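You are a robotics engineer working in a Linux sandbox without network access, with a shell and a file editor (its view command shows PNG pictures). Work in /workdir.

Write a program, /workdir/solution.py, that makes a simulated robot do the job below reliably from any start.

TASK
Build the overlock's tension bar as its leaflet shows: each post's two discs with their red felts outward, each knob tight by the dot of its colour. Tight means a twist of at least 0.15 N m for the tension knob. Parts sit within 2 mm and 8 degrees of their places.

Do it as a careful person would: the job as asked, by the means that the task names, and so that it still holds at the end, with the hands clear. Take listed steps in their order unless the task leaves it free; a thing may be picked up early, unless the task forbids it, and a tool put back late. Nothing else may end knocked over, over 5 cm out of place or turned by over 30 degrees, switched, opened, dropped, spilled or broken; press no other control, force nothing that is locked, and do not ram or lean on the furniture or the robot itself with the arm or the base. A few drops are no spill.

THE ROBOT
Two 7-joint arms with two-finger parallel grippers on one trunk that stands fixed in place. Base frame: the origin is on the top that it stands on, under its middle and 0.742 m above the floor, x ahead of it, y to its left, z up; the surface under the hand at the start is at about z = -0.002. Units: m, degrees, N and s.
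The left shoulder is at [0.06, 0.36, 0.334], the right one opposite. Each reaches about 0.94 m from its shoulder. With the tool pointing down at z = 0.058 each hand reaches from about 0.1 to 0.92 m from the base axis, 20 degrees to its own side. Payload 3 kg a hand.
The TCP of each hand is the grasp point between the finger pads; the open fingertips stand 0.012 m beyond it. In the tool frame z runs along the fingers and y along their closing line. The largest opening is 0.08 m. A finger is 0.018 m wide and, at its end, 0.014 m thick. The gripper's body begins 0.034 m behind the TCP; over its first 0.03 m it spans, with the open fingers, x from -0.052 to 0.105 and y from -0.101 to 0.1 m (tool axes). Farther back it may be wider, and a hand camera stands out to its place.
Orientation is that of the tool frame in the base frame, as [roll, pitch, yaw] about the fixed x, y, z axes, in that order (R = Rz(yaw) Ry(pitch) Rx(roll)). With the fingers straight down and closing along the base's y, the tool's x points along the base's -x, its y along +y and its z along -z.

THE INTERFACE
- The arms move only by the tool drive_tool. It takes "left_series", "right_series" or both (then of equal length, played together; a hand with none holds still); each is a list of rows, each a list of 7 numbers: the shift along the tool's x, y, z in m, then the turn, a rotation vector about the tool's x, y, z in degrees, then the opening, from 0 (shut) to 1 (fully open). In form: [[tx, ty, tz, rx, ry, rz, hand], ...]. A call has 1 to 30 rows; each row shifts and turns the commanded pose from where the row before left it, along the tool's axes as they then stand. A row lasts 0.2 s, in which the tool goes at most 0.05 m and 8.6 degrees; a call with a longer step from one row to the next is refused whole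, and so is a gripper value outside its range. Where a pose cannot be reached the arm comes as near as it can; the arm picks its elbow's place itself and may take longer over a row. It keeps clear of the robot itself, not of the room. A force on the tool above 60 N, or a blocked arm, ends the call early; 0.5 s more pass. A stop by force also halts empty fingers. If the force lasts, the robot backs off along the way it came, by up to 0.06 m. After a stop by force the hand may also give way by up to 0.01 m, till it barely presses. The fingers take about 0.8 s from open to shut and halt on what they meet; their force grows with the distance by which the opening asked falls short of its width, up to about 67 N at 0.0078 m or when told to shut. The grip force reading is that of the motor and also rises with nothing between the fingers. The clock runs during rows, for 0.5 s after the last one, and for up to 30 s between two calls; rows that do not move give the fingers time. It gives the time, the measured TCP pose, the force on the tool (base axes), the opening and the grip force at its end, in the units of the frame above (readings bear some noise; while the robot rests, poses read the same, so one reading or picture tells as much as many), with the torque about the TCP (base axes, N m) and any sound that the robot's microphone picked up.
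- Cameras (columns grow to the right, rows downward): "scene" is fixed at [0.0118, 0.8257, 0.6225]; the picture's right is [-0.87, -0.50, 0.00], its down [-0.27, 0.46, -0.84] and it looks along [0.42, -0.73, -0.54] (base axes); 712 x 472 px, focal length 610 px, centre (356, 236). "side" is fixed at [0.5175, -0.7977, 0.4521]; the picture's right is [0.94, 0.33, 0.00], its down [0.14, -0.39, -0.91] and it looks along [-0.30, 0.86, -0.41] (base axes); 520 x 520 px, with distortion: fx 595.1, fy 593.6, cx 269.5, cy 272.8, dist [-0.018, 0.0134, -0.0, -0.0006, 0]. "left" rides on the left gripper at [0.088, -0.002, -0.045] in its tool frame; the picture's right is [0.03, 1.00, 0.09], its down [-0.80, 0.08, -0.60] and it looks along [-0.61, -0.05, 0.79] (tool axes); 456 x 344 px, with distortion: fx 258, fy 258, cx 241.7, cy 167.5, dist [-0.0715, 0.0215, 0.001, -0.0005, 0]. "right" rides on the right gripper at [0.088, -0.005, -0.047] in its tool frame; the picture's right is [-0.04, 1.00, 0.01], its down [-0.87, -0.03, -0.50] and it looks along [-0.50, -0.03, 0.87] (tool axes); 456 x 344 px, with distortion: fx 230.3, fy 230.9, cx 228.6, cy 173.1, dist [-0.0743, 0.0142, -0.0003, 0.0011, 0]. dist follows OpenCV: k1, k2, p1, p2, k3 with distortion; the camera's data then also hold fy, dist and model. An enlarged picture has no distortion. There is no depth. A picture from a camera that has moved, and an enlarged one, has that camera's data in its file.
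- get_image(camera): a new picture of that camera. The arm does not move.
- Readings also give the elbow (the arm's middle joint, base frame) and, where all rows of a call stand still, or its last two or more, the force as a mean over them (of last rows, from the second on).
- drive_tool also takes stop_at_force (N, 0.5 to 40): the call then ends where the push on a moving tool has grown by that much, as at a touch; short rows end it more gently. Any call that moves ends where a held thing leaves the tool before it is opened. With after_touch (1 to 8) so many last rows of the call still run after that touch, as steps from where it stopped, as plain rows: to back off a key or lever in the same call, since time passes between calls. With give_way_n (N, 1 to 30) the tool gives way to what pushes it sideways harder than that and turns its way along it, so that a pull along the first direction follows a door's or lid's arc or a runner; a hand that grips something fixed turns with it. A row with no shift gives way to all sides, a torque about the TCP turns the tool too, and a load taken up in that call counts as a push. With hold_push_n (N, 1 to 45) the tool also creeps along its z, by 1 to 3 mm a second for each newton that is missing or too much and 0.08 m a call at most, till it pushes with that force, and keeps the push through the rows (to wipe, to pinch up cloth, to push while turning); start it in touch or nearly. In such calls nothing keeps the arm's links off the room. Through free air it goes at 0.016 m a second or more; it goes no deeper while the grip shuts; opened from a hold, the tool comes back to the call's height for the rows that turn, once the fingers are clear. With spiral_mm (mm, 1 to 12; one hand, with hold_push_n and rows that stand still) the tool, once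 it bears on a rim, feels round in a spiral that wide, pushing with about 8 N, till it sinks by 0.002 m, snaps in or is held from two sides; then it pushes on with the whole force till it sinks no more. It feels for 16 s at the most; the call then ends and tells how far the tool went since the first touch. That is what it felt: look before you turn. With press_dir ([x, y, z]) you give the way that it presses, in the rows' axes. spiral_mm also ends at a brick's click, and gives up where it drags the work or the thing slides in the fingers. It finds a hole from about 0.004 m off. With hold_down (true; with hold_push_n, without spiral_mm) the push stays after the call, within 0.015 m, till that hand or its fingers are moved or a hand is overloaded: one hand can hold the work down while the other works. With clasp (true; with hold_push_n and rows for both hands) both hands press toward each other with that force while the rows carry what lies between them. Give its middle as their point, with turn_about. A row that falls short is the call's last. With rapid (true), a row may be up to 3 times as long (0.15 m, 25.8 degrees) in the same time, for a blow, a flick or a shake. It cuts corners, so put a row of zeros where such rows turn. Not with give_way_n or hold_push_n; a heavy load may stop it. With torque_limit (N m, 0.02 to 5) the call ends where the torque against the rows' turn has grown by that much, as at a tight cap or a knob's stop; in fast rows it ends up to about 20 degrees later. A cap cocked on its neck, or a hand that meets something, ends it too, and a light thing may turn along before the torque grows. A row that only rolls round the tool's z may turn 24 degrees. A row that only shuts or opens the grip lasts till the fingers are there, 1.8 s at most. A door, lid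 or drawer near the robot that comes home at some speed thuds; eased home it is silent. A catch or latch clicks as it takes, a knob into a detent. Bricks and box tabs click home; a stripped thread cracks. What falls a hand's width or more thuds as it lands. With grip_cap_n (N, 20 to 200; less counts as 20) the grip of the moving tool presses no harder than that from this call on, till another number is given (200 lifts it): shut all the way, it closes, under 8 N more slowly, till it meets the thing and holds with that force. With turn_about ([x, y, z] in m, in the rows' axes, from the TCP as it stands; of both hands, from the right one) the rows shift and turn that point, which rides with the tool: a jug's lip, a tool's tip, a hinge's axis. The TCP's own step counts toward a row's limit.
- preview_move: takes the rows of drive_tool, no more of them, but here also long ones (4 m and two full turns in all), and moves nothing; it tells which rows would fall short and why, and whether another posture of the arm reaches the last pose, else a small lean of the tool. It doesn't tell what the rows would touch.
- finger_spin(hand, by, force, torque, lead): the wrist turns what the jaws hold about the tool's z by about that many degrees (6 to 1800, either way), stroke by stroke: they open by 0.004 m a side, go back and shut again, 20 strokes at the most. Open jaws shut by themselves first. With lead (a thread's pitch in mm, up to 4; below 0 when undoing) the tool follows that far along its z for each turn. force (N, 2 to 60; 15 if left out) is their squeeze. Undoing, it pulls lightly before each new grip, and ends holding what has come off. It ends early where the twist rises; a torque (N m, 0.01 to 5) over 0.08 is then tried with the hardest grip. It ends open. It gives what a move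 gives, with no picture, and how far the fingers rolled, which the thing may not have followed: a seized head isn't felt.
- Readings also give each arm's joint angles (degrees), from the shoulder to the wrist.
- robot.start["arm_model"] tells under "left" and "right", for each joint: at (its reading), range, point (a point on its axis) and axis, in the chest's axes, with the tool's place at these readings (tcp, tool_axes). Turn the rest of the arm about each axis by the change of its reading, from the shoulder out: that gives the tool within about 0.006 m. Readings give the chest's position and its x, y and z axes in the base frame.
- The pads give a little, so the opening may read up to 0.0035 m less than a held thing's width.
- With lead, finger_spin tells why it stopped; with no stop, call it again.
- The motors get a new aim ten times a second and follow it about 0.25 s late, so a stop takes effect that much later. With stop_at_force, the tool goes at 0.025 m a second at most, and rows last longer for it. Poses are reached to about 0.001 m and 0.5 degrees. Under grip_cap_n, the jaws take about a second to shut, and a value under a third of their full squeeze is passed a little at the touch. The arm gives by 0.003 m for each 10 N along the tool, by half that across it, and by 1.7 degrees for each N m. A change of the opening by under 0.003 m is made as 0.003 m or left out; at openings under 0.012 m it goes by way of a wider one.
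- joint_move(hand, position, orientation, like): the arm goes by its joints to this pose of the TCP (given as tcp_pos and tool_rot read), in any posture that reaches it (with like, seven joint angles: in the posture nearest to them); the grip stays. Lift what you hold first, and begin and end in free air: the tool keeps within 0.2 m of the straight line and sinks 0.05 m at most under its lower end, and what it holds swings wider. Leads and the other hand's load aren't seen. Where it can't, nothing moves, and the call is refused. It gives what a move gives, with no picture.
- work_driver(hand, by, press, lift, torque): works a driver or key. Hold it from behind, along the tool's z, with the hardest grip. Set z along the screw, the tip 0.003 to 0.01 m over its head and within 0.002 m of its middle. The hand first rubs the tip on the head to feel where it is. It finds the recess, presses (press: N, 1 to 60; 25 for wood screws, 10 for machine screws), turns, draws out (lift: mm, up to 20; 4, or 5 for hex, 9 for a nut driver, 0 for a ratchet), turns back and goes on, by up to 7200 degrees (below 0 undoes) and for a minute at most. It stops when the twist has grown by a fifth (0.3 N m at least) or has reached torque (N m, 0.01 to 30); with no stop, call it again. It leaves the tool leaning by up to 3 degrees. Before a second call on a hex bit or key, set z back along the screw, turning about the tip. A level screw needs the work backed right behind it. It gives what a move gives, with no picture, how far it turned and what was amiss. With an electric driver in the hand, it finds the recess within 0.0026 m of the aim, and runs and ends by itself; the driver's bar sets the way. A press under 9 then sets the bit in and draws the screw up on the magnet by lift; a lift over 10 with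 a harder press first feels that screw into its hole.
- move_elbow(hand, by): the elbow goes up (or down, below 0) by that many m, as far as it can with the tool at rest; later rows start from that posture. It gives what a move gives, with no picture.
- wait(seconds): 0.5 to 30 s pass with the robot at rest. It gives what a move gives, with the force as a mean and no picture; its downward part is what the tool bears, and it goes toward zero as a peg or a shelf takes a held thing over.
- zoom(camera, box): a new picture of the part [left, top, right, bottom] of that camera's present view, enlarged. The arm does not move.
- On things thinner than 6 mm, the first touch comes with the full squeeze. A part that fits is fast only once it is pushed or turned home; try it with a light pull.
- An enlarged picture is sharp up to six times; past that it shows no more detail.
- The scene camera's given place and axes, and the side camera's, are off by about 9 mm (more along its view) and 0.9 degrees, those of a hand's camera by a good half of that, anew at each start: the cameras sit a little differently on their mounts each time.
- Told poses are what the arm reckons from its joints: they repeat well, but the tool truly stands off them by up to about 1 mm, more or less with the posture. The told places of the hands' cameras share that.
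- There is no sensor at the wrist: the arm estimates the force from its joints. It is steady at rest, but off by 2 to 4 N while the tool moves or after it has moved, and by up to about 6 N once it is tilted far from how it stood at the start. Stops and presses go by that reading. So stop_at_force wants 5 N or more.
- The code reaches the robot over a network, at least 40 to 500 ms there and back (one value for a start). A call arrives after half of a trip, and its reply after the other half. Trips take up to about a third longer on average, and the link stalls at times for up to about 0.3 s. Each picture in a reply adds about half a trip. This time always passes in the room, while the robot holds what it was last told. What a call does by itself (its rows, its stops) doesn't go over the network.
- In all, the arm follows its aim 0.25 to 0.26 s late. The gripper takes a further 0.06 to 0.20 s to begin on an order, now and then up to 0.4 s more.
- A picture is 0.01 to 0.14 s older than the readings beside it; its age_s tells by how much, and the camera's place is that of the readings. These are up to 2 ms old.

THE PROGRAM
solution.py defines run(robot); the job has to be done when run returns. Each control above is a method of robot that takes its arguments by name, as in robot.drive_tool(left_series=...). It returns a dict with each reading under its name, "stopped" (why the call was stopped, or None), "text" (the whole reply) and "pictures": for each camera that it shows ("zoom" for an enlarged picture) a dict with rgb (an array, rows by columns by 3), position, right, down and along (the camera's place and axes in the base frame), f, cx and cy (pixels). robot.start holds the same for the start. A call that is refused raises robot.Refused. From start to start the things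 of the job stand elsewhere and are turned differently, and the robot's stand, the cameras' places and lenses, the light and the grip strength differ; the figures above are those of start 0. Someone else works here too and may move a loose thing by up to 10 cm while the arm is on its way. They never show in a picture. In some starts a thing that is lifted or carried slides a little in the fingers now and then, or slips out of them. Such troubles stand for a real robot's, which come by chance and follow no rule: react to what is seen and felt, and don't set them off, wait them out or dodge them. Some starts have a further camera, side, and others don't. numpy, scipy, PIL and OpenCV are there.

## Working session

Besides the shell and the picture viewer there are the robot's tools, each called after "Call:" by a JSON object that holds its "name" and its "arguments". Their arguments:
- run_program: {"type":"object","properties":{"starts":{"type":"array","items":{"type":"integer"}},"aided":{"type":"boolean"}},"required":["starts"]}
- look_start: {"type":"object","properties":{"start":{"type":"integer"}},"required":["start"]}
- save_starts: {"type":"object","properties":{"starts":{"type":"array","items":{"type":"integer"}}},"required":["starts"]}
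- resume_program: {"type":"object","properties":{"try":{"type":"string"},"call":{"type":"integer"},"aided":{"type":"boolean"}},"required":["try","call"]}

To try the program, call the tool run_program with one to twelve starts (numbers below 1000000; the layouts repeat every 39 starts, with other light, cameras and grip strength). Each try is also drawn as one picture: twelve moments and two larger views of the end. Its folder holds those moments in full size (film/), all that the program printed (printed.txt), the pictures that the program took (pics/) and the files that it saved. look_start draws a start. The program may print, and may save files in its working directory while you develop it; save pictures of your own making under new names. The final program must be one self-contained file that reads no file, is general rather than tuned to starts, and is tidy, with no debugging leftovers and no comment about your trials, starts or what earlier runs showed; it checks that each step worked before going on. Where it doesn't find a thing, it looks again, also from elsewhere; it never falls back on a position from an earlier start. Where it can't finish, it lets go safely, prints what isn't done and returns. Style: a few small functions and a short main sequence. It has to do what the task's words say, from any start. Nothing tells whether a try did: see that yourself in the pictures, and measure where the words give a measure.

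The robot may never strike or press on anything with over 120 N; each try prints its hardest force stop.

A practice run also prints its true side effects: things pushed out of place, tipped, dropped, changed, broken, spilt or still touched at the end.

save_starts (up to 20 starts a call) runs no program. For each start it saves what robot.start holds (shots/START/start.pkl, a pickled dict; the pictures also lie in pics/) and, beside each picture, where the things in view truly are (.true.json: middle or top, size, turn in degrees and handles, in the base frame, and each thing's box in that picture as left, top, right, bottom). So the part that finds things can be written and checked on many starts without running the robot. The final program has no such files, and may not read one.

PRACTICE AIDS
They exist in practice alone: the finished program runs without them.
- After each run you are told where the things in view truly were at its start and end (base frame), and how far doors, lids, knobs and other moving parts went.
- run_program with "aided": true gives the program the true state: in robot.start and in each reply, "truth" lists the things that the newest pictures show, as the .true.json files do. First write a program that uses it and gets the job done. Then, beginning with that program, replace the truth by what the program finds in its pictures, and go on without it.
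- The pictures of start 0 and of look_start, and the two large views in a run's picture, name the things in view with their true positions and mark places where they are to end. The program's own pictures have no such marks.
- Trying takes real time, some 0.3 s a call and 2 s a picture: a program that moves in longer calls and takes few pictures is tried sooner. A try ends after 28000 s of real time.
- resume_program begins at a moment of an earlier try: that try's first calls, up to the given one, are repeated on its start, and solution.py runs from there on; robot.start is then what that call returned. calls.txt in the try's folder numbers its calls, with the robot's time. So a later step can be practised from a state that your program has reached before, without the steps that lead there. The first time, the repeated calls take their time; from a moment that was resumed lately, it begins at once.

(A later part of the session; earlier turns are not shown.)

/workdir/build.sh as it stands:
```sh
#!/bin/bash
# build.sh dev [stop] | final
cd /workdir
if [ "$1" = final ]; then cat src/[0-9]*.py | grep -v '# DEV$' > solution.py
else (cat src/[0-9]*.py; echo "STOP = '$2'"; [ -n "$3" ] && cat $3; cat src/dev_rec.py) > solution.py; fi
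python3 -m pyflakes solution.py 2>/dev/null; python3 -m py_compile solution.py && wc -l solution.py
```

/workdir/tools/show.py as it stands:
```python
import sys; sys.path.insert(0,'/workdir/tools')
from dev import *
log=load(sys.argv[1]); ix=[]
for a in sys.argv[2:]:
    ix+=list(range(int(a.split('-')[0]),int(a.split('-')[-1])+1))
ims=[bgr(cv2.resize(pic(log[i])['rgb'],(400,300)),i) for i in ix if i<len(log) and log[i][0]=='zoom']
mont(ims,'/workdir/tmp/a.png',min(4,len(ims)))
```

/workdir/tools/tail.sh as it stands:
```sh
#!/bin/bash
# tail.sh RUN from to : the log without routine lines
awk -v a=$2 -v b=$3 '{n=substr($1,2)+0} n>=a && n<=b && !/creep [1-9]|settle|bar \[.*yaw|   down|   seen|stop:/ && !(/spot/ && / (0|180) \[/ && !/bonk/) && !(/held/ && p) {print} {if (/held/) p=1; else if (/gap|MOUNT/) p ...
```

```bash
cd /workdir && grep -h "no longer where" runs/0[34]*/out.txt runs/045*/printed.txt | sed 's/^\[[^]]*\] //' | sort | uniq -c | sort -rn | head -30; echo; grep -c "no longer where" runs/0[34]*/out.txt runs/045*/printed.txt | grep -v ":0"; ls runs | wc -l; for r in runs/0[34]*; do [ -f $r/out.txt ] && echo -n "$(basename $r):$(tail -1 $r/out.txt | awk '{print $3}') "; done
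```

```text
      3 the green knob on the green post: it is no longer where it was
      3 the black spring on the yellow post: it is no longer where it was
      2 the white spring on the blue post: it is no longer where it was
      2 the knob: it is no longer where it was
      2 the blue knob on the blue post: the bar is no longer where it was
      2 the black spring on the red post: it is no longer where it was
      2 ! it is no longer where it was
      1 tightening the yellow knob: the bar is no longer where it was
      1 tightening the red knob: the bar is no longer where it was
      1 the red knob: it is no longer where it was
      1 the red knob on the red post: it is no longer where it was
      1 the lower disc on the blue post: the bar is no longer where it was
      1 the knob: the bar is no longer where it was
      1 the green knob on the green post: the bar is no longer where it was

runs/032_start11/out.txt:1
runs/032_start12/out.txt:1
runs/033_start17/out.txt:1
runs/033_start49/out.txt:1
runs/033_start50/out.txt:1
runs/035_start15/out.txt:2
runs/035_start18/out.txt:1
runs/035_start4/out.txt:1
runs/036_start18/out.txt:1
runs/036_start2/out.txt:1
runs/038_start53/out.txt:1
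runs/038_start57/out.txt:1
runs/041_start82/out.txt:1
runs/041_start85/out.txt:1
runs/041_start97/out.txt:1
runs/042_start97/out.txt:2
runs/043_start56/out.txt:1
runs/045_start20/printed.txt:1
runs/045_start21/printed.txt:1
runs/045_start27/printed.txt:2
139
030_start9:no 031_start4:DONE 031_start9:DONE 032_start10:DONE 032_start11:DONE 032_start12:DONE 032_start13:DONE 032_start14:DONE 032_start15:DONE 032_start19:DONE 032_start3:DONE 032_start7:FAILED 032_start8:FAILED 033_start16:DONE 033_start17:DONE 033_start18:DONE 033_start46:DONE 033_start47:DONE 033_start49:DONE 033_start50:DONE 033_start7:DONE 033_start8:DONE 035_start15:DONE 035_start18:the 035_start4:DONE 035_start9:DONE 036_start14:DONE 036_start18:DONE 036_start2:DONE 036_start4:DONE 036_start8:DONE 036_start9:DONE 037_start14:DONE 038_start40:DONE 038_start42:DONE 038_start44:DONE 038_start45:DONE 038_start48:DONE 038_start52:DONE 038_start53:DONE 038_start56:FAILED 038_start57:DONE 038_start78:DONE 038_start80:DONE 038_start86:FAILED 039_start86:DONE 040_start14:DONE 040_start19:DONE 040_start2:DONE 040_start7:DONE 040_start86:DONE 041_start119:DONE 041_start56:DONE 041_start82:DONE 041_start85:DONE 041_start86:DONE 041_start88:DONE 041_start92:DONE 041_start97:DONE 042_start16:DONE 042_start82:DONE 042_start92:DONE 042_start97:DONE 043_start40:'left_wrist_torque' 043_start53:'left_wrist_torque' 043_start56:'left_wrist_torque' 043_start82:'right_wrist_torque' 043_start92:'left_wrist_torque' 043_start97:'left_wrist_torque' 044_start40:DONE 044_start45:DONE 044_start52:DONE 044_start56:DONE 044_start82:DONE 044_start97:DONE 046_start21:stop: 047_start21:stop: 048_start21:the 049_start21:X 
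```

```bash
cd /workdir && ./build.sh dev x && cp -r src tmp/src_051
```

```text
1506 solution.py
```

Call:
{"name": "run_program", "arguments": {"starts": [27,105,60,62,63,64,118,122,123,129,130,132], "aided": true}}

```text
start 27: the program ran to its end; ended at 1588 s after 715 calls; force stops 0; side effects: none; picture: runs/051_start27/film.png
truly, at the start (base frame, m): tension bar middle [0.259, 0.016, 0.027], turned -177.0 degrees; tension disc middle [0.293, 0.379, 0.016], turned 81.0 degrees; tension disc middle [0.383, 0.377, 0.016], turned -71.0 degrees; needle spring middle [0.271, -0.195, 0.013], turned 154.0 degrees; tension disc middle [0.382, 0.325, 0.016], turned 100.0 degrees; tension disc middle [0.292, 0.327, 0.016], turned 92.0 degrees; needle spring middle [0.439, -0.133, 0.005], turned -52.0 degrees; tension disc middle [0.292, 0.275, 0.016], turned 80.0 degrees; tension disc middle [0.381, 0.273, 0.016], turned 80.0 degrees; looper spring middle [0.258, -0.356, 0.005], turned -107.0 degrees; tension disc middle [0.38, 0.222, 0.016], turned 84.0 degrees; tension disc middle [0.29, 0.223, 0.016], turned 112.0 degrees; looper spring middle [0.338, -0.209, 0.013], turned -132.0 degrees; tension knob middle [0.445, -0.229, 0.014], turned 23.0 degrees; tension knob middle [0.369, -0.136, 0.012], turned 71.0 degrees; tension knob middle [0.441, -0.343, 0.014], turned 144.0 degrees
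truly, at the end (base frame, m): tension bar middle [0.254, 0.01, 0.027], turned -178.0 degrees; tension disc middle [0.348, 0.01, 0.029], turned -149.0 degrees; tension disc middle [0.162, 0.004, 0.033], turned -172.0 degrees; needle spring middle [0.348, 0.01, 0.043], turned -174.0 degrees; tension disc middle [0.224, 0.006, 0.029], turned 57.0 degrees; tension disc middle [0.347, 0.009, 0.033], turned 70.0 degrees; needle spring middle [0.285, 0.008, 0.043], turned -140.0 degrees; tension disc middle [0.286, 0.008, 0.029], turned 50.0 degrees; tension disc middle [0.223, 0.007, 0.033], turned 16.0 degrees; looper spring middle [0.224, 0.007, 0.043], turned -19.0 degrees; tension disc middle [0.161, 0.005, 0.029], turned -4.0 degrees; tension disc middle [0.286, 0.008, 0.033], turned 83.0 degrees; looper spring middle [0.162, 0.004, 0.043], turned 140.0 degrees; tension knob middle [0.347, 0.01, 0.06], turned -164.0 degrees; tension knob middle [0.285, 0.008, 0.06], turned 135.0 degrees; tension knob middle [0.223, 0.006, 0.06], turned -43.0 degrees
real 2507 s [715 1588s] DONE

start 105: the program ran to its end; ended at 1464 s after 709 calls; force stops 0; side effects: none; picture: runs/051_start105/film.png
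truly, at the start (base frame, m): tension bar middle [0.259, 0.016, 0.027], turned -177.0 degrees; tension disc middle [0.293, 0.38, 0.016], turned 81.0 degrees; tension disc middle [0.383, 0.377, 0.016], turned -71.0 degrees; needle spring middle [0.271, -0.195, 0.013], turned 154.0 degrees; tension disc middle [0.382, 0.325, 0.016], turned 100.0 degrees; tension disc middle [0.292, 0.327, 0.016], turned 92.0 degrees; needle spring middle [0.439, -0.133, 0.005], turned -52.0 degrees; tension disc middle [0.292, 0.275, 0.016], turned 80.0 degrees; tension disc middle [0.381, 0.273, 0.016], turned 80.0 degrees; looper spring middle [0.258, -0.356, 0.005], turned -107.0 degrees; tension disc middle [0.38, 0.222, 0.016], turned 84.0 degrees; tension disc middle [0.29, 0.223, 0.016], turned 112.0 degrees; looper spring middle [0.338, -0.209, 0.013], turned -132.0 degrees; tension knob middle [0.445, -0.229, 0.014], turned 23.0 degrees; tension knob middle [0.369, -0.136, 0.012], turned 70.0 degrees; tension knob middle [0.441, -0.343, 0.014], turned 144.0 degrees
truly, at the end (base frame, m): tension bar middle [0.259, 0.013, 0.027], turned -179.0 degrees; tension disc middle [0.353, 0.012, 0.029], turned -157.0 degrees; tension disc middle [0.166, 0.008, 0.033], turned -175.0 degrees; needle spring middle [0.352, 0.012, 0.043], turned -176.0 degrees; tension disc middle [0.166, 0.008, 0.029], turned 23.0 degrees; tension disc middle [0.352, 0.011, 0.033], turned 68.0 degrees; needle spring middle [0.29, 0.01, 0.043], turned -141.0 degrees; tension disc middle [0.29, 0.01, 0.029], turned 51.0 degrees; tension disc middle [0.29, 0.01, 0.033], turned 22.0 degrees; looper spring middle [0.228, 0.009, 0.043], turned -23.0 degrees; tension disc middle [0.228, 0.009, 0.029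], turned 39.0 degrees; tension disc middle [0.228, 0.009, 0.033], turned 68.0 degrees; looper spring middle [0.166, 0.008, 0.043], turned 140.0 degrees; tension knob middle [0.352, 0.012, 0.06], turned 173.0 degrees; tension knob middle [0.29, 0.01, 0.06], turned 152.0 degrees; tension knob middle [0.228, 0.009, 0.06], turned -45.0 degrees
real 2362 s [709 1464s] DONE

start 60: the program ran to its end; ended at 1554 s after 704 calls; force stops 0; side effects: none; picture: runs/051_start60/film.png
truly, at the start (base frame, m): tension bar middle [0.298, 0.067, 0.022], turned 133.0 degrees; tension disc middle [0.34, -0.142, 0.01], turned -72.0 degrees; tension disc middle [0.429, -0.134, 0.01], turned 82.0 degrees; needle spring middle [0.428, 0.366, 0.007], turned 16.0 degrees; tension disc middle [0.434, -0.186, 0.01], turned 82.0 degrees; tension disc middle [0.344, -0.194, 0.01], turned 106.0 degrees; needle spring middle [0.29, 0.395, 0.007], turned -175.0 degrees; tension disc middle [0.349, -0.246, 0.01], turned 115.0 degrees; tension disc middle [0.439, -0.238, 0.01], turned 78.0 degrees; looper spring middle [0.326, 0.252, 0.007], turned -109.0 degrees; tension disc middle [0.443, -0.29, 0.01], turned 107.0 degrees; tension disc middle [0.354, -0.298, 0.01], turned 114.0 degrees; looper spring middle [0.449, 0.28, 0.007], turned 94.0 degrees; tension knob middle [0.36, 0.308, 0.009], turned 82.0 degrees; tension knob middle [0.429, 0.44, 0.009], turned 37.0 degrees; tension knob middle [0.528, -0.295, 0.001], turned -85.0 degrees
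truly, at the end (base frame, m): tension bar middle [0.301, 0.075, 0.022], turned 129.0 degrees; tension disc middle [0.357, 0.001, 0.023], turned -108.0 degrees; tension disc middle [0.319, 0.049, 0.027], turned 47.0 degrees; needle spring middle [0.318, 0.049, 0.037], turned -77.0 degrees; tension disc middle [0.241, 0.145, 0.023], turned 60.0 degrees; tension disc middle [0.357, 0.001, 0.027], turned 69.0 degrees; needle spring middle [0.358, 0.001, 0.037], turned 30.0 degrees; tension disc middle [0.318, 0.049, 0.023], turned 80.0 degrees; tension disc middle [0.28, 0.097, 0.027], turned 60.0 degrees; looper spring middle [0.24, 0.146, 0.037], turned -174.0 degrees; tension disc middle [0.279, 0.097, 0.023], turned 86.0 degrees; tension disc middle [0.24, 0.145, 0.027], turned -13.0 degrees; looper spring middle [0.279, 0.097, 0.037], turned -19.0 degrees; tension knob middle [0.358, 0.001, 0.055], turned 106.0 degrees; tension knob middle [0.319, 0.049, 0.055], turned 18.0 degrees; tension knob middle [0.28, 0.097, 0.055], turned 43.0 degrees
real 2339 s [704 1554s] DONE

start 62: the program ran to its end; ended at 1708 s after 736 calls; force stops 0; side effects: none; picture: runs/051_start62/film.png
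truly, at the start (base frame, m): tension bar middle [0.262, 0.005, 0.027], turned 73.0 degrees; tension disc middle [0.329, 0.389, 0.016], turned 99.0 degrees; tension disc middle [0.419, 0.379, 0.016], turned 82.0 degrees; needle spring middle [0.406, -0.25, 0.013], turned 50.0 degrees; tension disc middle [0.413, 0.327, 0.016], turned -90.0 degrees; tension disc middle [0.323, 0.338, 0.016], turned -90.0 degrees; needle spring middle [0.235, -0.327, 0.013], turned -100.0 degrees; tension disc middle [0.317, 0.287, 0.016], turned 91.0 degrees; tension disc middle [0.406, 0.276, 0.016], turned 85.0 degrees; looper spring middle [0.357, -0.252, 0.013], turned 150.0 degrees; tension disc middle [0.4, 0.224, 0.016], turned -102.0 degrees; tension disc middle [0.311, 0.234, 0.016], turned 95.0 degrees; looper spring middle [0.313, -0.156, 0.005], turned -112.0 degrees; tension knob middle [0.429, -0.359, 0.01], turned -13.0 degrees; tension knob middle [0.402, -0.171, 0.006], turned -62.0 degrees; tension knob middle [0.331, -0.39, 0.014], turned -123.0 degrees
truly, at the end (base frame, m): tension bar middle [0.26, 0.008, 0.027], turned 72.0 degrees; tension disc middle [0.227, -0.079, 0.028], turned 138.0 degrees; tension disc middle [0.266, 0.038, 0.032], turned 107.0 degrees; needle spring middle [0.227, -0.079, 0.042], turned -103.0 degrees; tension disc middle [0.286, 0.097, 0.028], turned -40.0 degrees; tension disc middle [0.247, -0.02, 0.032], turned -48.0 degrees; needle spring middle [0.247, -0.021, 0.042], turned -148.0 degrees; tension disc middle [0.247, -0.02, 0.028], turned 132.0 degrees; tension disc middle [0.286, 0.097, 0.032], turned -54.0 degrees; looper spring middle [0.266, 0.038, 0.042], turned -82.0 degrees; tension disc middle [0.266, 0.038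, 0.028], turned -61.0 degrees; tension disc middle [0.227, -0.079, 0.032], turned 147.0 degrees; looper spring middle [0.286, 0.097, 0.042], turned -26.0 degrees; tension knob middle [0.227, -0.08, 0.06], turned -129.0 degrees; tension knob middle [0.247, -0.021, 0.06], turned -40.0 degrees; tension knob middle [0.267, 0.038, 0.06], turned -84.0 degrees
real 2624 s [736 1708s] DONE

start 63: the program ran to its end; ended at 1426 s after 709 calls; force stops 0; side effects: none; picture: runs/051_start63/film.png
truly, at the start (base frame, m): tension bar middle [0.272, -0.032, 0.023], turned -85.0 degrees; tension disc middle [0.31, -0.273, 0.011], turned -58.0 degrees; tension disc middle [0.398, -0.254, 0.011], turned 111.0 degrees; needle spring middle [0.474, -0.267, 0.0], turned 57.0 degrees; tension disc middle [0.409, -0.304, 0.011], turned -66.0 degrees; tension disc middle [0.321, -0.323, 0.011], turned 91.0 degrees; needle spring middle [0.308, 0.232, 0.008], turned 86.0 degrees; tension disc middle [0.332, -0.375, 0.011], turned -82.0 degrees; tension disc middle [0.421, -0.355, 0.011], turned 89.0 degrees; looper spring middle [0.347, 0.341, 0.008], turned 97.0 degrees; tension disc middle [0.431, -0.406, 0.011], turned 113.0 degrees; tension disc middle [0.344, -0.426, 0.011], turned 81.0 degrees; looper spring middle [0.317, -0.195, 0.0], turned -70.0 degrees; tension knob middle [0.427, 0.253, 0.01], turned -59.0 degrees; tension knob middle [0.423, 0.37, 0.01], turned -109.0 degrees; tension knob middle [0.328, 0.292, 0.01], turned -29.0 degrees
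truly, at the end (base frame, m): tension bar middle [0.279, -0.025, 0.023], turned -91.0 degrees; tension disc middle [0.283, 0.006, 0.024], turned -117.0 degrees; tension disc middle [0.284, 0.068, 0.028], turned -130.0 degrees; needle spring middle [0.282, 0.006, 0.038], turned -140.0 degrees; tension disc middle [0.281, -0.056, 0.024], turned 53.0 degrees; tension disc middle [0.283, 0.006, 0.028], turned 28.0 degrees; needle spring middle [0.284, 0.068, 0.038], turned 156.0 degrees; tension disc middle [0.284, 0.069, 0.024], turned -129.0 degrees; tension disc middle [0.28, -0.118, 0.028], turned 41.0 degrees; looper spring middle [0.281, -0.056, 0.038], turned 149.0 degrees; tension disc middle [0.28, -0.118, 0.024], turned 67.0 degrees; tension disc middle [0.281, -0.056, 0.028], turned 124.0 degrees; looper spring middle [0.28, -0.118, 0.038], turned -147.0 degrees; tension knob middle [0.284, 0.068, 0.056], turned -101.0 degrees; tension knob middle [0.282, 0.006, 0.056], turned -166.0 degrees; tension knob middle [0.281, -0.056, 0.056], turned 119.0 degrees
real 2253 s [709 1426s] DONE

start 64: the program ran to its end; ended at 1552 s after 769 calls; force stops 0; side effects: none; picture: runs/051_start64/film.png
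truly, at the start (base frame, m): tension bar middle [0.238, 0.066, 0.021], turned 153.0 degrees; tension disc middle [0.206, 0.418, 0.009], turned -86.0 degrees; tension disc middle [0.296, 0.415, 0.009], turned 91.0 degrees; needle spring middle [0.288, -0.364, 0.006], turned -116.0 degrees; tension disc middle [0.294, 0.363, 0.009], turned 85.0 degrees; tension disc middle [0.204, 0.365, 0.009], turned 95.0 degrees; needle spring middle [0.444, -0.176, 0.006], turned 106.0 degrees; tension disc middle [0.203, 0.313, 0.009], turned -82.0 degrees; tension disc middle [0.293, 0.311, 0.009], turned 97.0 degrees; looper spring middle [0.279, -0.228, 0.006], turned 164.0 degrees; tension disc middle [0.291, 0.259, 0.009], turned -77.0 degrees; tension disc middle [0.201, 0.262, 0.009], turned -93.0 degrees; looper spring middle [0.334, -0.331, 0.006], turned -5.0 degrees; tension knob middle [0.443, -0.249, 0.008], turned 29.0 degrees; tension knob middle [0.384, -0.176, 0.008], turned -153.0 degrees; tension knob middle [0.354, -0.239, 0.008], turned 119.0 degrees
truly, at the end (base frame, m): tension bar middle [0.237, 0.061, 0.021], turned 152.0 degrees; tension disc middle [0.154, 0.102, 0.022], turned 129.0 degrees; tension disc middle [0.318, 0.015, 0.026], turned 151.0 degrees; needle spring middle [0.263, 0.044, 0.036], turned -115.0 degrees; tension disc middle [0.209, 0.073, 0.022], turned 26.0 degrees; tension disc middle [0.264, 0.044, 0.026], turned 173.0 degrees; needle spring middle [0.318, 0.014, 0.036], turned 171.0 degrees; tension disc middle [0.264, 0.044, 0.022], turned -156.0 degrees; tension disc middle [0.209, 0.074, 0.026], turned 39.0 degrees; looper spring middle [0.154, 0.102, 0.036], turned -3.0 degrees; tension disc middle [0.318, 0.015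, 0.022], turned -140.0 degrees; tension disc middle [0.154, 0.103, 0.026], turned -136.0 degrees; looper spring middle [0.209, 0.073, 0.036], turned -140.0 degrees; tension knob middle [0.318, 0.014, 0.053], turned 153.0 degrees; tension knob middle [0.263, 0.044, 0.053], turned -83.0 degrees; tension knob middle [0.209, 0.073, 0.053], turned -154.0 degrees
real 2326 s [769 1552s] DONE

start 118: the program ran to its end; ended at 1462 s after 749 calls; force stops 0; side effects: none; picture: runs/051_start118/film.png
truly, at the start (base frame, m): tension bar middle [0.357, 0.027, 0.025], turned 19.0 degrees; tension disc middle [0.367, -0.109, 0.014], turned 96.0 degrees; tension disc middle [0.454, -0.086, 0.014], turned -69.0 degrees; needle spring middle [0.373, 0.476, 0.011], turned 123.0 degrees; tension disc middle [0.468, -0.137, 0.014], turned 76.0 degrees; tension disc middle [0.38, -0.159, 0.014], turned 97.0 degrees; needle spring middle [0.263, 0.34, 0.011], turned 11.0 degrees; tension disc middle [0.393, -0.21, 0.014], turned -78.0 degrees; tension disc middle [0.481, -0.187, 0.014], turned 88.0 degrees; looper spring middle [0.238, 0.312, 0.011], turned 134.0 degrees; tension disc middle [0.493, -0.237, 0.014], turned -60.0 degrees; tension disc middle [0.406, -0.26, 0.014], turned -85.0 degrees; looper spring middle [0.373, -0.315, 0.003], turned 39.0 degrees; tension knob middle [0.317, 0.403, 0.013], turned -24.0 degrees; tension knob middle [0.428, -0.082, 0.013], turned 36.0 degrees; tension knob middle [0.413, 0.309, 0.013], turned 106.0 degrees
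truly, at the end (base frame, m): tension bar middle [0.357, 0.03, 0.025], turned 15.0 degrees; tension disc middle [0.266, 0.009, 0.027], turned 112.0 degrees; tension disc middle [0.386, 0.04, 0.031], turned 38.0 degrees; needle spring middle [0.327, 0.025, 0.041], turned 33.0 degrees; tension disc middle [0.327, 0.025, 0.027], turned 107.0 degrees; tension disc middle [0.266, 0.009, 0.031], turned 127.0 degrees; needle spring middle [0.267, 0.009, 0.041], turned 104.0 degrees; tension disc middle [0.386, 0.041, 0.027], turned -53.0 degrees; tension disc middle [0.446, 0.057, 0.031], turned 158.0 degrees; looper spring middle [0.446, 0.057, 0.041], turned 81.0 degrees; tension disc middle [0.445, 0.057, 0.027], turned -7.0 degrees; tension disc middle [0.326, 0.024, 0.031], turned -51.0 degrees; looper spring middle [0.386, 0.041, 0.041], turned 82.0 degrees; tension knob middle [0.267, 0.009, 0.058], turned 106.0 degrees; tension knob middle [0.326, 0.025, 0.058], turned 140.0 degrees; tension knob middle [0.386, 0.041, 0.058], turned 103.0 degrees
real 2273 s [749 1462s] DONE

start 122: the program ran to its end; ended at 1668 s after 704 calls; force stops 0; side effects: none; picture: runs/051_start122/film.png
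truly, at the start (base frame, m): tension bar middle [0.332, 0.037, 0.021], turned -103.0 degrees; tension disc middle [0.252, 0.414, 0.009], turned -72.0 degrees; tension disc middle [0.334, 0.453, 0.009], turned -64.0 degrees; needle spring middle [0.518, -0.069, -0.002], turned -149.0 degrees; tension disc middle [0.356, 0.406, 0.009], turned -81.0 degrees; tension disc middle [0.275, 0.367, 0.009], turned -71.0 degrees; needle spring middle [0.474, -0.283, 0.006], turned 101.0 degrees; tension disc middle [0.297, 0.32, 0.009], turned -73.0 degrees; tension disc middle [0.378, 0.358, 0.009], turned 110.0 degrees; looper spring middle [0.343, -0.3, 0.006], turned 76.0 degrees; tension disc middle [0.401, 0.312, 0.009], turned -70.0 degrees; tension disc middle [0.319, 0.273, 0.009], turned 133.0 degrees; looper spring middle [0.433, -0.146, 0.006], turned -114.0 degrees; tension knob middle [0.515, -0.201, 0.008], turned 3.0 degrees; tension knob middle [0.404, -0.197, 0.008], turned 178.0 degrees; tension knob middle [0.444, -0.228, 0.008], turned 63.0 degrees
truly, at the end (base frame, m): tension bar middle [0.344, 0.036, 0.021], turned -110.0 degrees; tension disc middle [0.358, 0.064, 0.022], turned 100.0 degrees; tension disc middle [0.358, 0.063, 0.026], turned 46.0 degrees; needle spring middle [0.358, 0.064, 0.036], turned -5.0 degrees; tension disc middle [0.336, 0.006, 0.022], turned 2.0 degrees; tension disc middle [0.336, 0.006, 0.026], turned -32.0 degrees; needle spring middle [0.38, 0.122, 0.036], turned 171.0 degrees; tension disc middle [0.38, 0.122, 0.022], turned -36.0 degrees; tension disc middle [0.314, -0.052, 0.026], turned 137.0 degrees; looper spring middle [0.314, -0.052, 0.036], turned 159.0 degrees; tension disc middle [0.314, -0.052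, 0.022], turned 149.0 degrees; tension disc middle [0.379, 0.122, 0.026], turned 174.0 degrees; looper spring middle [0.336, 0.006, 0.036], turned -32.0 degrees; tension knob middle [0.38, 0.122, 0.054], turned -129.0 degrees; tension knob middle [0.358, 0.064, 0.054], turned -32.0 degrees; tension knob middle [0.336, 0.006, 0.054], turned -119.0 degrees
real 2459 s [704 1668s] DONE

start 123: the program ran to its end; ended at 1603 s after 760 calls; force stops 0; side effects: none; picture: runs/051_start123/film.png
truly, at the start (base frame, m): tension bar middle [0.259, -0.081, 0.025], turned -178.0 degrees; tension disc middle [0.38, 0.34, 0.014], turned -111.0 degrees; tension disc middle [0.468, 0.323, 0.014], turned 77.0 degrees; needle spring middle [0.229, -0.217, 0.011], turned 175.0 degrees; tension disc middle [0.459, 0.273, 0.014], turned 86.0 degrees; tension disc middle [0.371, 0.289, 0.014], turned 86.0 degrees; needle spring middle [0.271, -0.395, 0.003], turned -17.0 degrees; tension disc middle [0.362, 0.238, 0.014], turned 76.0 degrees; tension disc middle [0.45, 0.222, 0.014], turned -113.0 degrees; looper spring middle [0.28, -0.276, 0.011], turned 66.0 degrees; tension disc middle [0.441, 0.171, 0.014], turned 58.0 degrees; tension disc middle [0.352, 0.187, 0.014], turned -84.0 degrees; looper spring middle [0.273, -0.316, 0.011], turned 5.0 degrees; tension knob middle [0.34, -0.379, 0.012], turned 136.0 degrees; tension knob middle [0.369, -0.299, 0.012], turned 10.0 degrees; tension knob middle [0.319, -0.204, 0.012], turned 57.0 degrees
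truly, at the end (base frame, m): tension bar middle [0.262, -0.076, 0.025], turned 180.0 degrees; tension disc middle [0.292, -0.079, 0.027], turned -157.0 degrees; tension disc middle [0.169, -0.078, 0.031], turned 25.0 degrees; needle spring middle [0.355, -0.079, 0.041], turned -157.0 degrees; tension disc middle [0.231, -0.079, 0.027], turned 57.0 degrees; tension disc middle [0.292, -0.079, 0.031], turned 57.0 degrees; needle spring middle [0.293, -0.079, 0.041], turned -111.0 degrees; tension disc middle [0.355, -0.078, 0.027], turned 111.0 degrees; tension disc middle [0.231, -0.078, 0.031], turned -148.0 degrees; looper spring middle [0.168, -0.079, 0.041], turned 112.0 degrees; tension disc middle [0.169, -0.079, 0.027], turned 42.0 degrees; tension disc middle [0.355, -0.079, 0.031], turned -100.0 degrees; looper spring middle [0.231, -0.079, 0.041], turned 21.0 degrees; tension knob middle [0.355, -0.079, 0.058], turned 176.0 degrees; tension knob middle [0.293, -0.079, 0.058], turned 175.0 degrees; tension knob middle [0.231, -0.079, 0.058], turned 155.0 degrees
real 2498 s [760 1602s] DONE

start 129: the program ran to its end; ended at 1344 s after 687 calls; force stops 0; side effects: none; picture: runs/051_start129/film.png
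truly, at the start (base frame, m): tension bar middle [0.318, 0.05, 0.022], turned -16.0 degrees; tension disc middle [0.361, 0.33, 0.01], turned 64.0 degrees; tension disc middle [0.447, 0.303, 0.01], turned -122.0 degrees; needle spring middle [0.226, -0.273, 0.007], turned 100.0 degrees; tension disc middle [0.431, 0.254, 0.01], turned 71.0 degrees; tension disc middle [0.345, 0.281, 0.01], turned 67.0 degrees; needle spring middle [0.375, -0.234, 0.007], turned -87.0 degrees; tension disc middle [0.329, 0.231, 0.01], turned 85.0 degrees; tension disc middle [0.415, 0.204, 0.01], turned -123.0 degrees; looper spring middle [0.255, -0.225, 0.007], turned 90.0 degrees; tension disc middle [0.4, 0.154, 0.01], turned 62.0 degrees; tension disc middle [0.314, 0.182, 0.01], turned -107.0 degrees; looper spring middle [0.262, -0.178, 0.007], turned 50.0 degrees; tension knob middle [0.322, -0.397, 0.009], turned 49.0 degrees; tension knob middle [0.333, -0.202, 0.009], turned -144.0 degrees; tension knob middle [0.285, -0.312, 0.009], turned -73.0 degrees
truly, at the end (base frame, m): tension bar middle [0.317, 0.048, 0.022], turned -16.0 degrees; tension disc middle [0.406, 0.025, 0.023], turned 33.0 degrees; tension disc middle [0.407, 0.025, 0.027], turned -174.0 degrees; needle spring middle [0.288, 0.06, 0.037], turned 113.0 degrees; tension disc middle [0.228, 0.077, 0.023], turned 24.0 degrees; tension disc middle [0.228, 0.077, 0.027], turned 37.0 degrees; needle spring middle [0.228, 0.077, 0.037], turned -27.0 degrees; tension disc middle [0.287, 0.06, 0.023], turned 51.0 degrees; tension disc middle [0.347, 0.042, 0.027], turned -155.0 degrees; looper spring middle [0.407, 0.025, 0.037], turned 98.0 degrees; tension disc middle [0.347, 0.042, 0.023], turned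 31.0 degrees; tension disc middle [0.288, 0.06, 0.027], turned -137.0 degrees; looper spring middle [0.347, 0.043, 0.037], turned 53.0 degrees; tension knob middle [0.228, 0.077, 0.054], turned 13.0 degrees; tension knob middle [0.288, 0.059, 0.054], turned -44.0 degrees; tension knob middle [0.348, 0.042, 0.054], turned 11.0 degrees
real 2090 s [687 1344s] DONE

start 130: the program ran to its end; ended at 1532 s after 748 calls; force stops 0; side effects: none; picture: runs/051_start130/film.png
truly, at the start (base frame, m): tension bar middle [0.288, 0.051, 0.021], turned -137.0 degrees; tension disc middle [0.216, 0.411, 0.009], turned -93.0 degrees; tension disc middle [0.305, 0.423, 0.009], turned 103.0 degrees; needle spring middle [0.316, -0.125, -0.002], turned 17.0 degrees; tension disc middle [0.312, 0.372, 0.009], turned -74.0 degrees; tension disc middle [0.223, 0.36, 0.009], turned -76.0 degrees; needle spring middle [0.492, -0.153, 0.006], turned 15.0 degrees; tension disc middle [0.229, 0.308, 0.009], turned -95.0 degrees; tension disc middle [0.319, 0.32, 0.009], turned -95.0 degrees; looper spring middle [0.364, -0.23, 0.006], turned 27.0 degrees; tension disc middle [0.326, 0.268, 0.009], turned 109.0 degrees; tension disc middle [0.236, 0.256, 0.009], turned 121.0 degrees; looper spring middle [0.49, -0.283, -0.002], turned -158.0 degrees; tension knob middle [0.517, -0.197, 0.008], turned -72.0 degrees; tension knob middle [0.438, -0.086, 0.008], turned 55.0 degrees; tension knob middle [0.487, -0.048, 0.008], turned -58.0 degrees
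truly, at the end (base frame, m): tension bar middle [0.286, 0.052, 0.021], turned -138.0 degrees; tension disc middle [0.358, 0.112, 0.022], turned 10.0 degrees; tension disc middle [0.219, -0.012, 0.026], turned -123.0 degrees; needle spring middle [0.311, 0.071, 0.036], turned 75.0 degrees; tension disc middle [0.218, -0.012, 0.022], turned 88.0 degrees; tension disc middle [0.312, 0.07, 0.026], turned 64.0 degrees; needle spring middle [0.358, 0.112, 0.036], turned 114.0 degrees; tension disc middle [0.265, 0.029, 0.022], turned -116.0 degrees; tension disc middle [0.358, 0.112, 0.026], turned -83.0 degrees; looper spring middle [0.265, 0.03, 0.036], turned 83.0 degrees; tension disc middle [0.311, 0.071, 0.022], turned 136.0 degrees; tension disc middle [0.265, 0.03, 0.026], turned 117.0 degrees; looper spring middle [0.218, -0.012, 0.036], turned -84.0 degrees; tension knob middle [0.357, 0.112, 0.054], turned 107.0 degrees; tension knob middle [0.311, 0.071, 0.054], turned -168.0 degrees; tension knob middle [0.265, 0.03, 0.054], turned 122.0 degrees
real 2330 s [748 1532s] DONE

start 132: the program ran to its end; ended at 1662 s after 1198 calls; force stops 0; side effects: none; picture: runs/051_start132/film.png
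truly, at the start (base frame, m): tension bar middle [0.302, -0.026, 0.022], turned 83.0 degrees; tension disc middle [0.287, -0.227, 0.011], turned -76.0 degrees; tension disc middle [0.376, -0.214, 0.011], turned -84.0 degrees; needle spring middle [0.337, 0.307, 0.008], turned 82.0 degrees; tension disc middle [0.383, -0.266, 0.011], turned -73.0 degrees; tension disc middle [0.294, -0.279, 0.011], turned -79.0 degrees; needle spring middle [0.303, 0.323, 0.008], turned 64.0 degrees; tension disc middle [0.302, -0.33, 0.011], turned -106.0 degrees; tension disc middle [0.391, -0.318, 0.011], turned 117.0 degrees; looper spring middle [0.423, 0.198, 0.008], turned -165.0 degrees; tension disc middle [0.398, -0.369, 0.011], turned -93.0 degrees; tension disc middle [0.309, -0.382, 0.011], turned -98.0 degrees; looper spring middle [0.426, 0.3, 0.008], turned -167.0 degrees; tension knob middle [0.388, 0.215, 0.009], turned -12.0 degrees; tension knob middle [0.46, -0.19, 0.001], turned 9.0 degrees; tension knob middle [0.405, -0.412, 0.001], turned 92.0 degrees
truly, at the end (base frame, m): 
real 1514 s [1198 1662s] FAILED
```

```bash
cd /workdir; for r in runs/051*; do echo "== $r"; grep -E "^\[[0-9]+ [0-9]+s\] (the |tight|Giving|getting|poke|SLIDE)" $r/out.txt | cut -c1-170; done
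```

```text
== runs/051_start105
[479 575s] the yellow knob on the yellow post: it lies differently
== runs/051_start118
[194 180s] poke failed 0
[664 1187s] the blue knob on the blue post: the left arm stopped: stopped in row 9 (left hand): the held thing left the tool; the commanded pose is now the measured one
[731 1333s] the bar is drawn back [-5.074   7.0488  0.    ]
== runs/051_start122
[472 709s] poke failed 0
[690 1580s] the bar is drawn back [ 4.5577 -4.0001 -0.    ]
== runs/051_start123
[134 156s] poke failed 0
[142 165s] poke failed 0
[150 175s] poke failed -1.2
[158 184s] poke failed 1.2
[170 198s] poke failed -2.4
[178 208s] poke failed 2.4
[179 209s] the lower disc on the yellow post: it does not go over the post
[630 1034s] the bar is drawn back [ 1.3015 -6.2438  0.    ]
[742 1471s] the bar is drawn back [ -1.4082 -12.3105   0.    ]
== runs/051_start129
== runs/051_start130
[350 428s] poke failed 0
[434 543s] the black spring on the red post: this is a white spring
== runs/051_start132
[229 277s] poke failed 0
[241 290s] poke failed 0
[253 304s] poke failed -1.2
[321 416s] the upper disc on the red post: it slipped out of the fingers
[355 463s] poke failed 0
[363 472s] poke failed 0
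[373 484s] poke failed -1.2
[401 528s] the upper disc on the green post: the right arm stopped: stopped in row 18 (right hand): the held thing left the tool; the commanded pose is now the measured o
[434 582s] the upper disc on the green post: it lies differently
[448 615s] the upper disc on the green post: it lies differently
[465 645s] the upper disc on the green post: it lies differently
[538 755s] the upper disc on the green post: it lies differently
[651 925s] the upper disc on the blue post: it lies differently
[656 932s] the upper disc on the blue post: it lies differently
[666 956s] the upper disc on the blue post: it lies differently
[726 1034s] the upper disc on the blue post: something keeps the fingers from it
[784 1109s] the upper disc on the blue post: something keeps the fingers from it
[845 1193s] the upper disc on the blue post: something keeps the fingers from it
[904 1268s] the upper disc on the blue post: something keeps the fingers from it
[959 1339s] the upper disc on the blue post: it lies differently
[1016 1414s] the upper disc on the blue post: something keeps the fingers from it
[1074 1494s] the upper disc on the blue post: something keeps the fingers from it
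[1136 1576s] the upper disc on the blue post: it lies differently
[1195 1650s] the upper disc on the blue post: it lies differently
[1197 1656s] Giving up: the upper disc on the blue post failed again and again. Not done: the upper disc on the blue post, the black spring on the yellow post, the black 
== runs/051_start27
[145 180s] poke failed 0
== runs/051_start60
[372 494s] the black spring on the yellow post: the bar is no longer where it was
== runs/051_start62
[454 654s] the white spring on the blue post: it is no longer where it was
[482 708s] poke failed 0
== runs/051_start63
[171 175s] poke failed 0
[637 1134s] the bar is drawn back [ 5.959  -4.0846 -0.    ]
[691 1292s] the bar is drawn back [ 9.0947 -5.02   -0.    ]
== runs/051_start64
[130 136s] SLIDE [0.2484 0.3377 0.    ] [0.0264 0.001  0.    ] 19.263504779811534 [ -16.7   19.6    6.   162.7 -143.     3.1  -63.1]
[499 623s] poke failed 0
```

View /workdir/runs/051_start132/film.png

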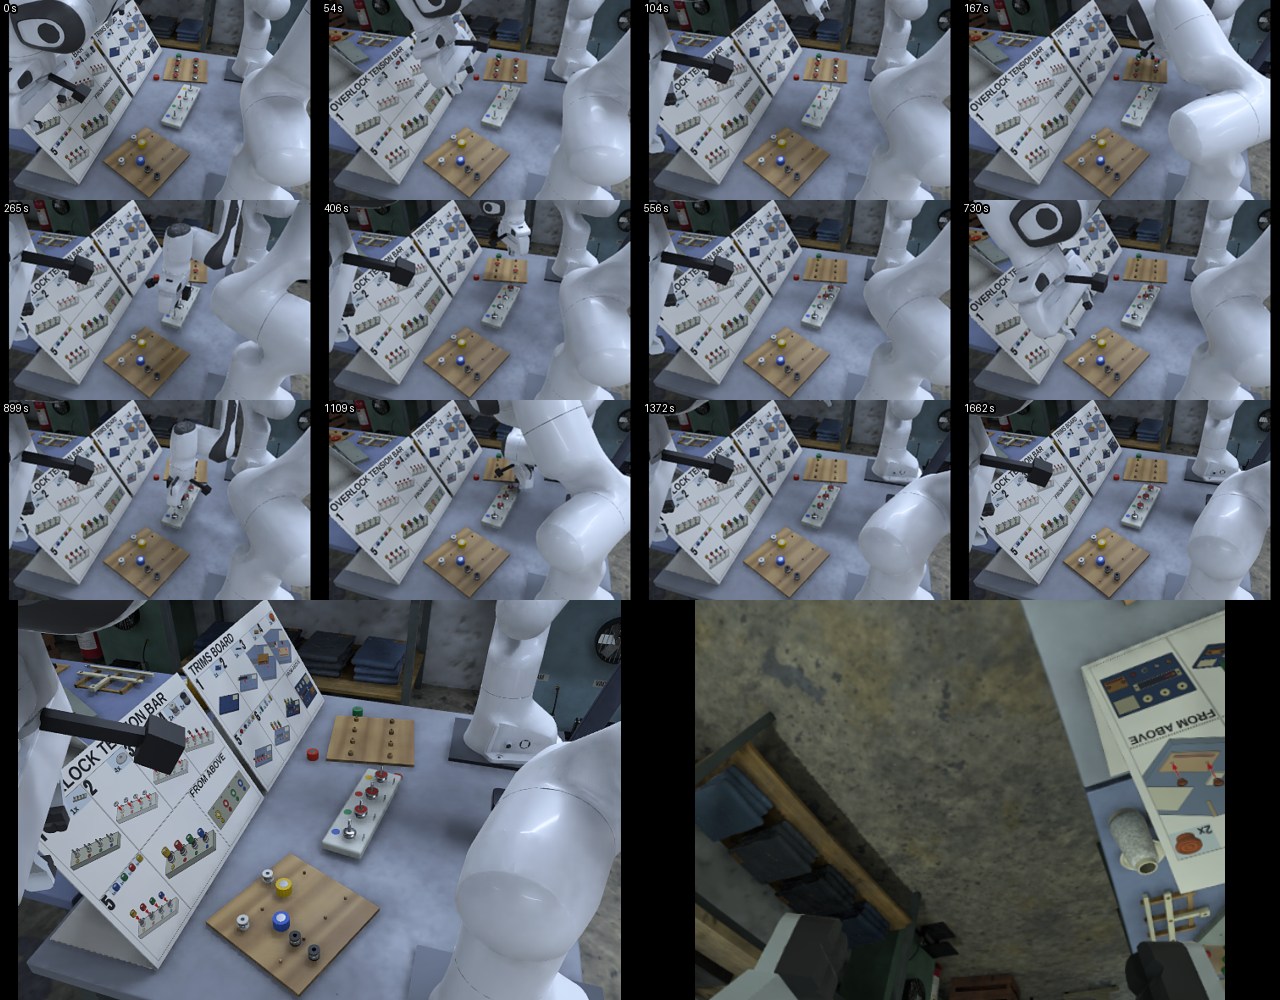

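```bash
cd /workdir && tools/tail.sh runs/051_start132 395 1000 170 | grep -v "spot [a-z]* \(knob\|spring\)\|spot spring" | head -150
```

```text
[396 519s] creep 0 [ 0.02 -0.04 -0.49]
[397 521s] gap 24.2 [ 9.7 18.5 3.1 162.9 23.2 -1.4 -55.2]
[399 523s] held [ 0.13 -0.12 3.25] ax [-0.1 0.3] 0.92
[400 523s] option right cost 0.5 (best 0.5) reach 0.44 lean 0 room 7.6 [ 0.4393 56.3403 0.0334 172.4962]
[403 530s] MOUNT disc 2 felt
[404 530s] option right cost 3.2 (best 3.2) reach 0.44 lean 0 room 20.6 [ 0.4395 56.3323 0.0622 105. ]
[410 534s] on post None [-0.29 -0.38 7.04] ax [ 0.1 -0.4] 0.64
[424 560s] spot disc felt [ 261.05 -161.47 0.75] ax [1. 0.4] 0.84 
[426 560s] spot disc dome [277.87 -80.21 16.42] ax [0.6 0.2] 0.78 
[430 572s] option left cost 14.8 (best 14.8) reach 0.56 lean 0 room -1.8 [ 0.5587 -68.9086 0.0043 -90. ]
[434 582s] other disc felt [ 258.79 -163.55 -3.9 ] ax [ -4.8 -39.1] 0.70 
[434 582s] the upper disc on the green post: it lies differently
[436 587s] MOUNT disc 2 felt
[438 594s] option right cost 3.4 (best 3.4) reach 0.44 lean 0 room 20.6 [ 0.4398 56.3974 0.0626 60. ]
[444 600s] on post None [-1.59 2.72 8.38] ax [-0.3 2.4] 0.51
[446 607s] option left cost 8.2 (best 8.2) reach 0.62 lean 18 room 7.5 [ 0.5613 -69.2829 0.0013 -97.5246]
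[448 615s] other disc felt [ 259.83 -162.9 -6.18] ax [-0.1 -0.3] 0.88 
[448 615s] the upper disc on the green post: it lies differently
[450 618s] MOUNT disc 2 felt
[453 626s] option right cost 3.4 (best 3.4) reach 0.44 lean 0 room 22.9 [ 0.4395 56.3523 0.0627 150. ]
[459 632s] on post None [-0.13 -0.42 7.04] ax [-0.1 0.3] 0.63
[462 643s] tucked right [ 85. 12.4 -47.3 147.7 -157.9 -26.8 -71.9]
[463 643s] option right cost 17.5 (best 17.5) reach 0.28 lean 0 room -1.8 [ 0.2808 44.6357 -0.0027 270. ]
[465 645s] other disc felt [ 256.53 -165.6 -2.77] ax [ -3.7 -36.2] 0.60 
[465 645s] the upper disc on the green post: it lies differently
[467 650s] MOUNT disc 2 felt
[471 657s] option right cost 3.6 (best 3.6) reach 0.44 lean 0 room 23.0 [ 0.4394 56.3862 0.0627 15. ]
[477 661s] on post None [-1.11 3.07 7.19] ax [-0.4 -1.7] 0.50
[491 687s] spot disc felt [ 261.16 -161.23 1.97] ax [ 2.9 -0.4] 0.82 
[493 687s] spot disc dome [277.81 -80.29 13.54] ax [ 3.8 -2.2] 0.82 
[509 713s] spot disc felt [ 259.93 -163.38 -4.93] ax [-0.5 0.1] 0.90 
[534 744s] option left cost 17.8 (best 17.8) reach 0.56 lean 0 room -1.5 [ 0.5601 -69.086 -0.0014 -90. ]
[538 755s] other disc felt [ 260.06 -163.48 -4.18] ax [ -4.8 -39.9] 0.66 
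[538 755s] the upper disc on the green post: it lies differently
[540 760s] MOUNT disc 2 felt
[541 760s] option left cost 3.6 (best 3.6) reach 0.43 lean 0 room 20.6 [ 0.4299 -55.4825 0.0631 -105. ]
[547 763s] on post None [-0.16 -0.33 6.79] ax [0.6 0. ] 0.61
[560 783s] spot disc felt [ 261.01 -161.52 0.73] ax [1. 0.4] 0.83 
[562 783s] spot disc dome [277.92 -80.34 16.79] ax [0.5 0.2] 0.78 
[576 807s] spot disc felt [ 260.1 -163.2 -4.64] ax [-0.2 0.1] 0.91 
[602 839s] option left cost 23.3 (best 23.3) reach 0.49 lean 0 room -4.1 [ 0.4911 -63.6593 0.0203 -90. ]
[606 848s] part [277.34 -80.02 15.48] ax [ 0.3 -0.3] 
[608 853s] creep 0 [0.76 0.12 6.92]
[609 855s] gap 25.3 [ 26.1 32.8 31.3 133.9 -45.2 23.4 6. ]
[611 857s] held [-0.43 -0.03 10.41] ax [0.5 0.2] 0.86
[619 875s] gap 25.5 [ 28.7 -16.9 5.1 152.5 116.7 68.4 -93.3]
[625 887s] held [ 0.25 -0.08 3.62] ax [0.4 0.4] 0.89
[626 887s] option right cost 0.6 (best 0.6) reach 0.44 lean 1 room 7.9 [ 0.4397 56.3724 0.0338 -7.5152]
[645 910s] on post disc [-0.12 -0.21 13.78] ax [0.1 0.2] 0.88
[645 910s] MOUNT disc 3 felt
[647 915s] option left cost 14.9 (best 14.9) reach 0.56 lean 0 room -1.8 [ 0.56 -69.0628 -0.0011 -90. ]
[651 925s] other disc felt [ 261.39 -164.11 -3.59] ax [ -4.6 -38.1] 0.75 
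[651 925s] the upper disc on the blue post: it lies differently
[653 930s] MOUNT disc 3 felt
[654 930s] option left cost 7.5 (best 7.5) reach 0.62 lean 18 room 8.4 [ 0.5627 -69.0528 0.0015 -97.3341]
[656 932s] other disc felt [ 259.53 -162.78 -6.09] ax [ 0.3 -0.1] 0.92 
[656 932s] the upper disc on the blue post: it lies differently
[658 936s] MOUNT disc 3 felt
[663 954s] tucked right [ 86.5 12.6 -48.8 147.9 -157.4 -26.7 -72.2]
[664 954s] option right cost 19.3 (best 19.3) reach 0.28 lean 0 room -2.2 [ 0.2807 44.6951 -0.0026 270. ]
[666 956s] other disc felt [ 255.86 -166.52 -3.43] ax [ -3.4 -36.1] 0.62 
[666 956s] the upper disc on the blue post: it lies differently
[668 961s] MOUNT disc 3 felt
[674 973s] spot disc felt [ 259.99 -163.23 -4.79] ax [-0.4 0.1] 0.92 
[687 983s] spot disc felt [ 260.93 -161.22 1.2 ] ax [0.9 0.7] 0.83 
[721 1018s] option left cost 13.4 (best 13.4) reach 0.56 lean 0 room -1.5 [ 0.5584 -68.9105 0.0047 -150. ]
[725 1031s] part [ 259.81 -163.01 -6.42] ax [ 0.1 -0.2] 
[726 1034s] the upper disc on the blue post: something keeps the fingers from it
[728 1038s] MOUNT disc 3 felt
[732 1048s] spot disc felt [ 259.92 -163.14 -5.31] ax [-0.4 0.1] 0.90 
[745 1058s] spot disc felt [ 260.97 -161.25 0.77] ax [0.8 0.2] 0.83 
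[779 1093s] option left cost 17.0 (best 17.0) reach 0.56 lean 0 room -1.9 [ 0.5585 -68.9079 0.0043 -150. ]
[783 1107s] part [ 260.16 -162.93 -6.18] ax [-0.1 -0.1] 
[784 1109s] the upper disc on the blue post: something keeps the fingers from it
[786 1113s] MOUNT disc 3 felt
[790 1123s] spot disc felt [ 260.02 -163.27 -5.05] ax [-0.4 0. ] 0.91 
[803 1133s] spot disc felt [ 261.09 -161.19 1.72] ax [1. 0.5] 0.84 
[841 1188s] tucked right [ 87.1 12.8 -49.9 148. -156.3 -26.8 -13.6]
[842 1188s] option right cost 14.6 (best 14.6) reach 0.28 lean 0 room -0.9 [ 0.2829 44.7029 0.0052 210. ]
[844 1190s] part [ 258.83 -163.27 -6.17] ax [-0.1 -1.3] 
[845 1193s] the upper disc on the blue post: something keeps the fingers from it
[847 1197s] MOUNT disc 3 felt
[853 1209s] spot disc felt [ 260.01 -163.19 -5.4 ] ax [-0.4 0.1] 0.91 
[866 1219s] spot disc felt [ 260.92 -161.32 1.29] ax [1. 0.] 0.84 
[899 1254s] option left cost 16.9 (best 16.9) reach 0.56 lean 20 room -0.6 [ 0.5583 -69.1005 0.0063 15. ]
[903 1266s] part [ 259.22 -162.95 -6.49] ax [-0.2 -0.1] 
[904 1268s] the upper disc on the blue post: something keeps the fingers from it
[906 1272s] MOUNT disc 3 felt
[910 1282s] spot disc felt [ 260.37 -163.16 -5.37] ax [-0.4 0.1] 0.89 
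[923 1292s] spot disc felt [ 261.02 -161.11 1.56] ax [1. 0.5] 0.83 
[955 1327s] option left cost 16.1 (best 16.1) reach 0.56 lean 0 room -1.1 [ 0.5584 -68.8978 0.0051 -90. ]
[959 1339s] other disc felt [ 264.25 -165.46 -4.51] ax [ -4. -38.3] 0.78 
[959 1339s] the upper disc on the blue post: it lies differently
[961 1344s] MOUNT disc 3 felt
[965 1354s] spot disc felt [ 260.08 -163.38 -4.9 ] ax [-0.3 0.1] 0.91 
[978 1364s] spot disc felt [ 260.94 -161.13 1.7 ] ax [ 1.5 -0.1] 0.84 
```

```bash
cd /workdir && python3 tools/show.py runs/051_start132 424 426 432 434 448 465 509 651 656 723 725 844 901 903 959 1195
```

```text
(no output)
```

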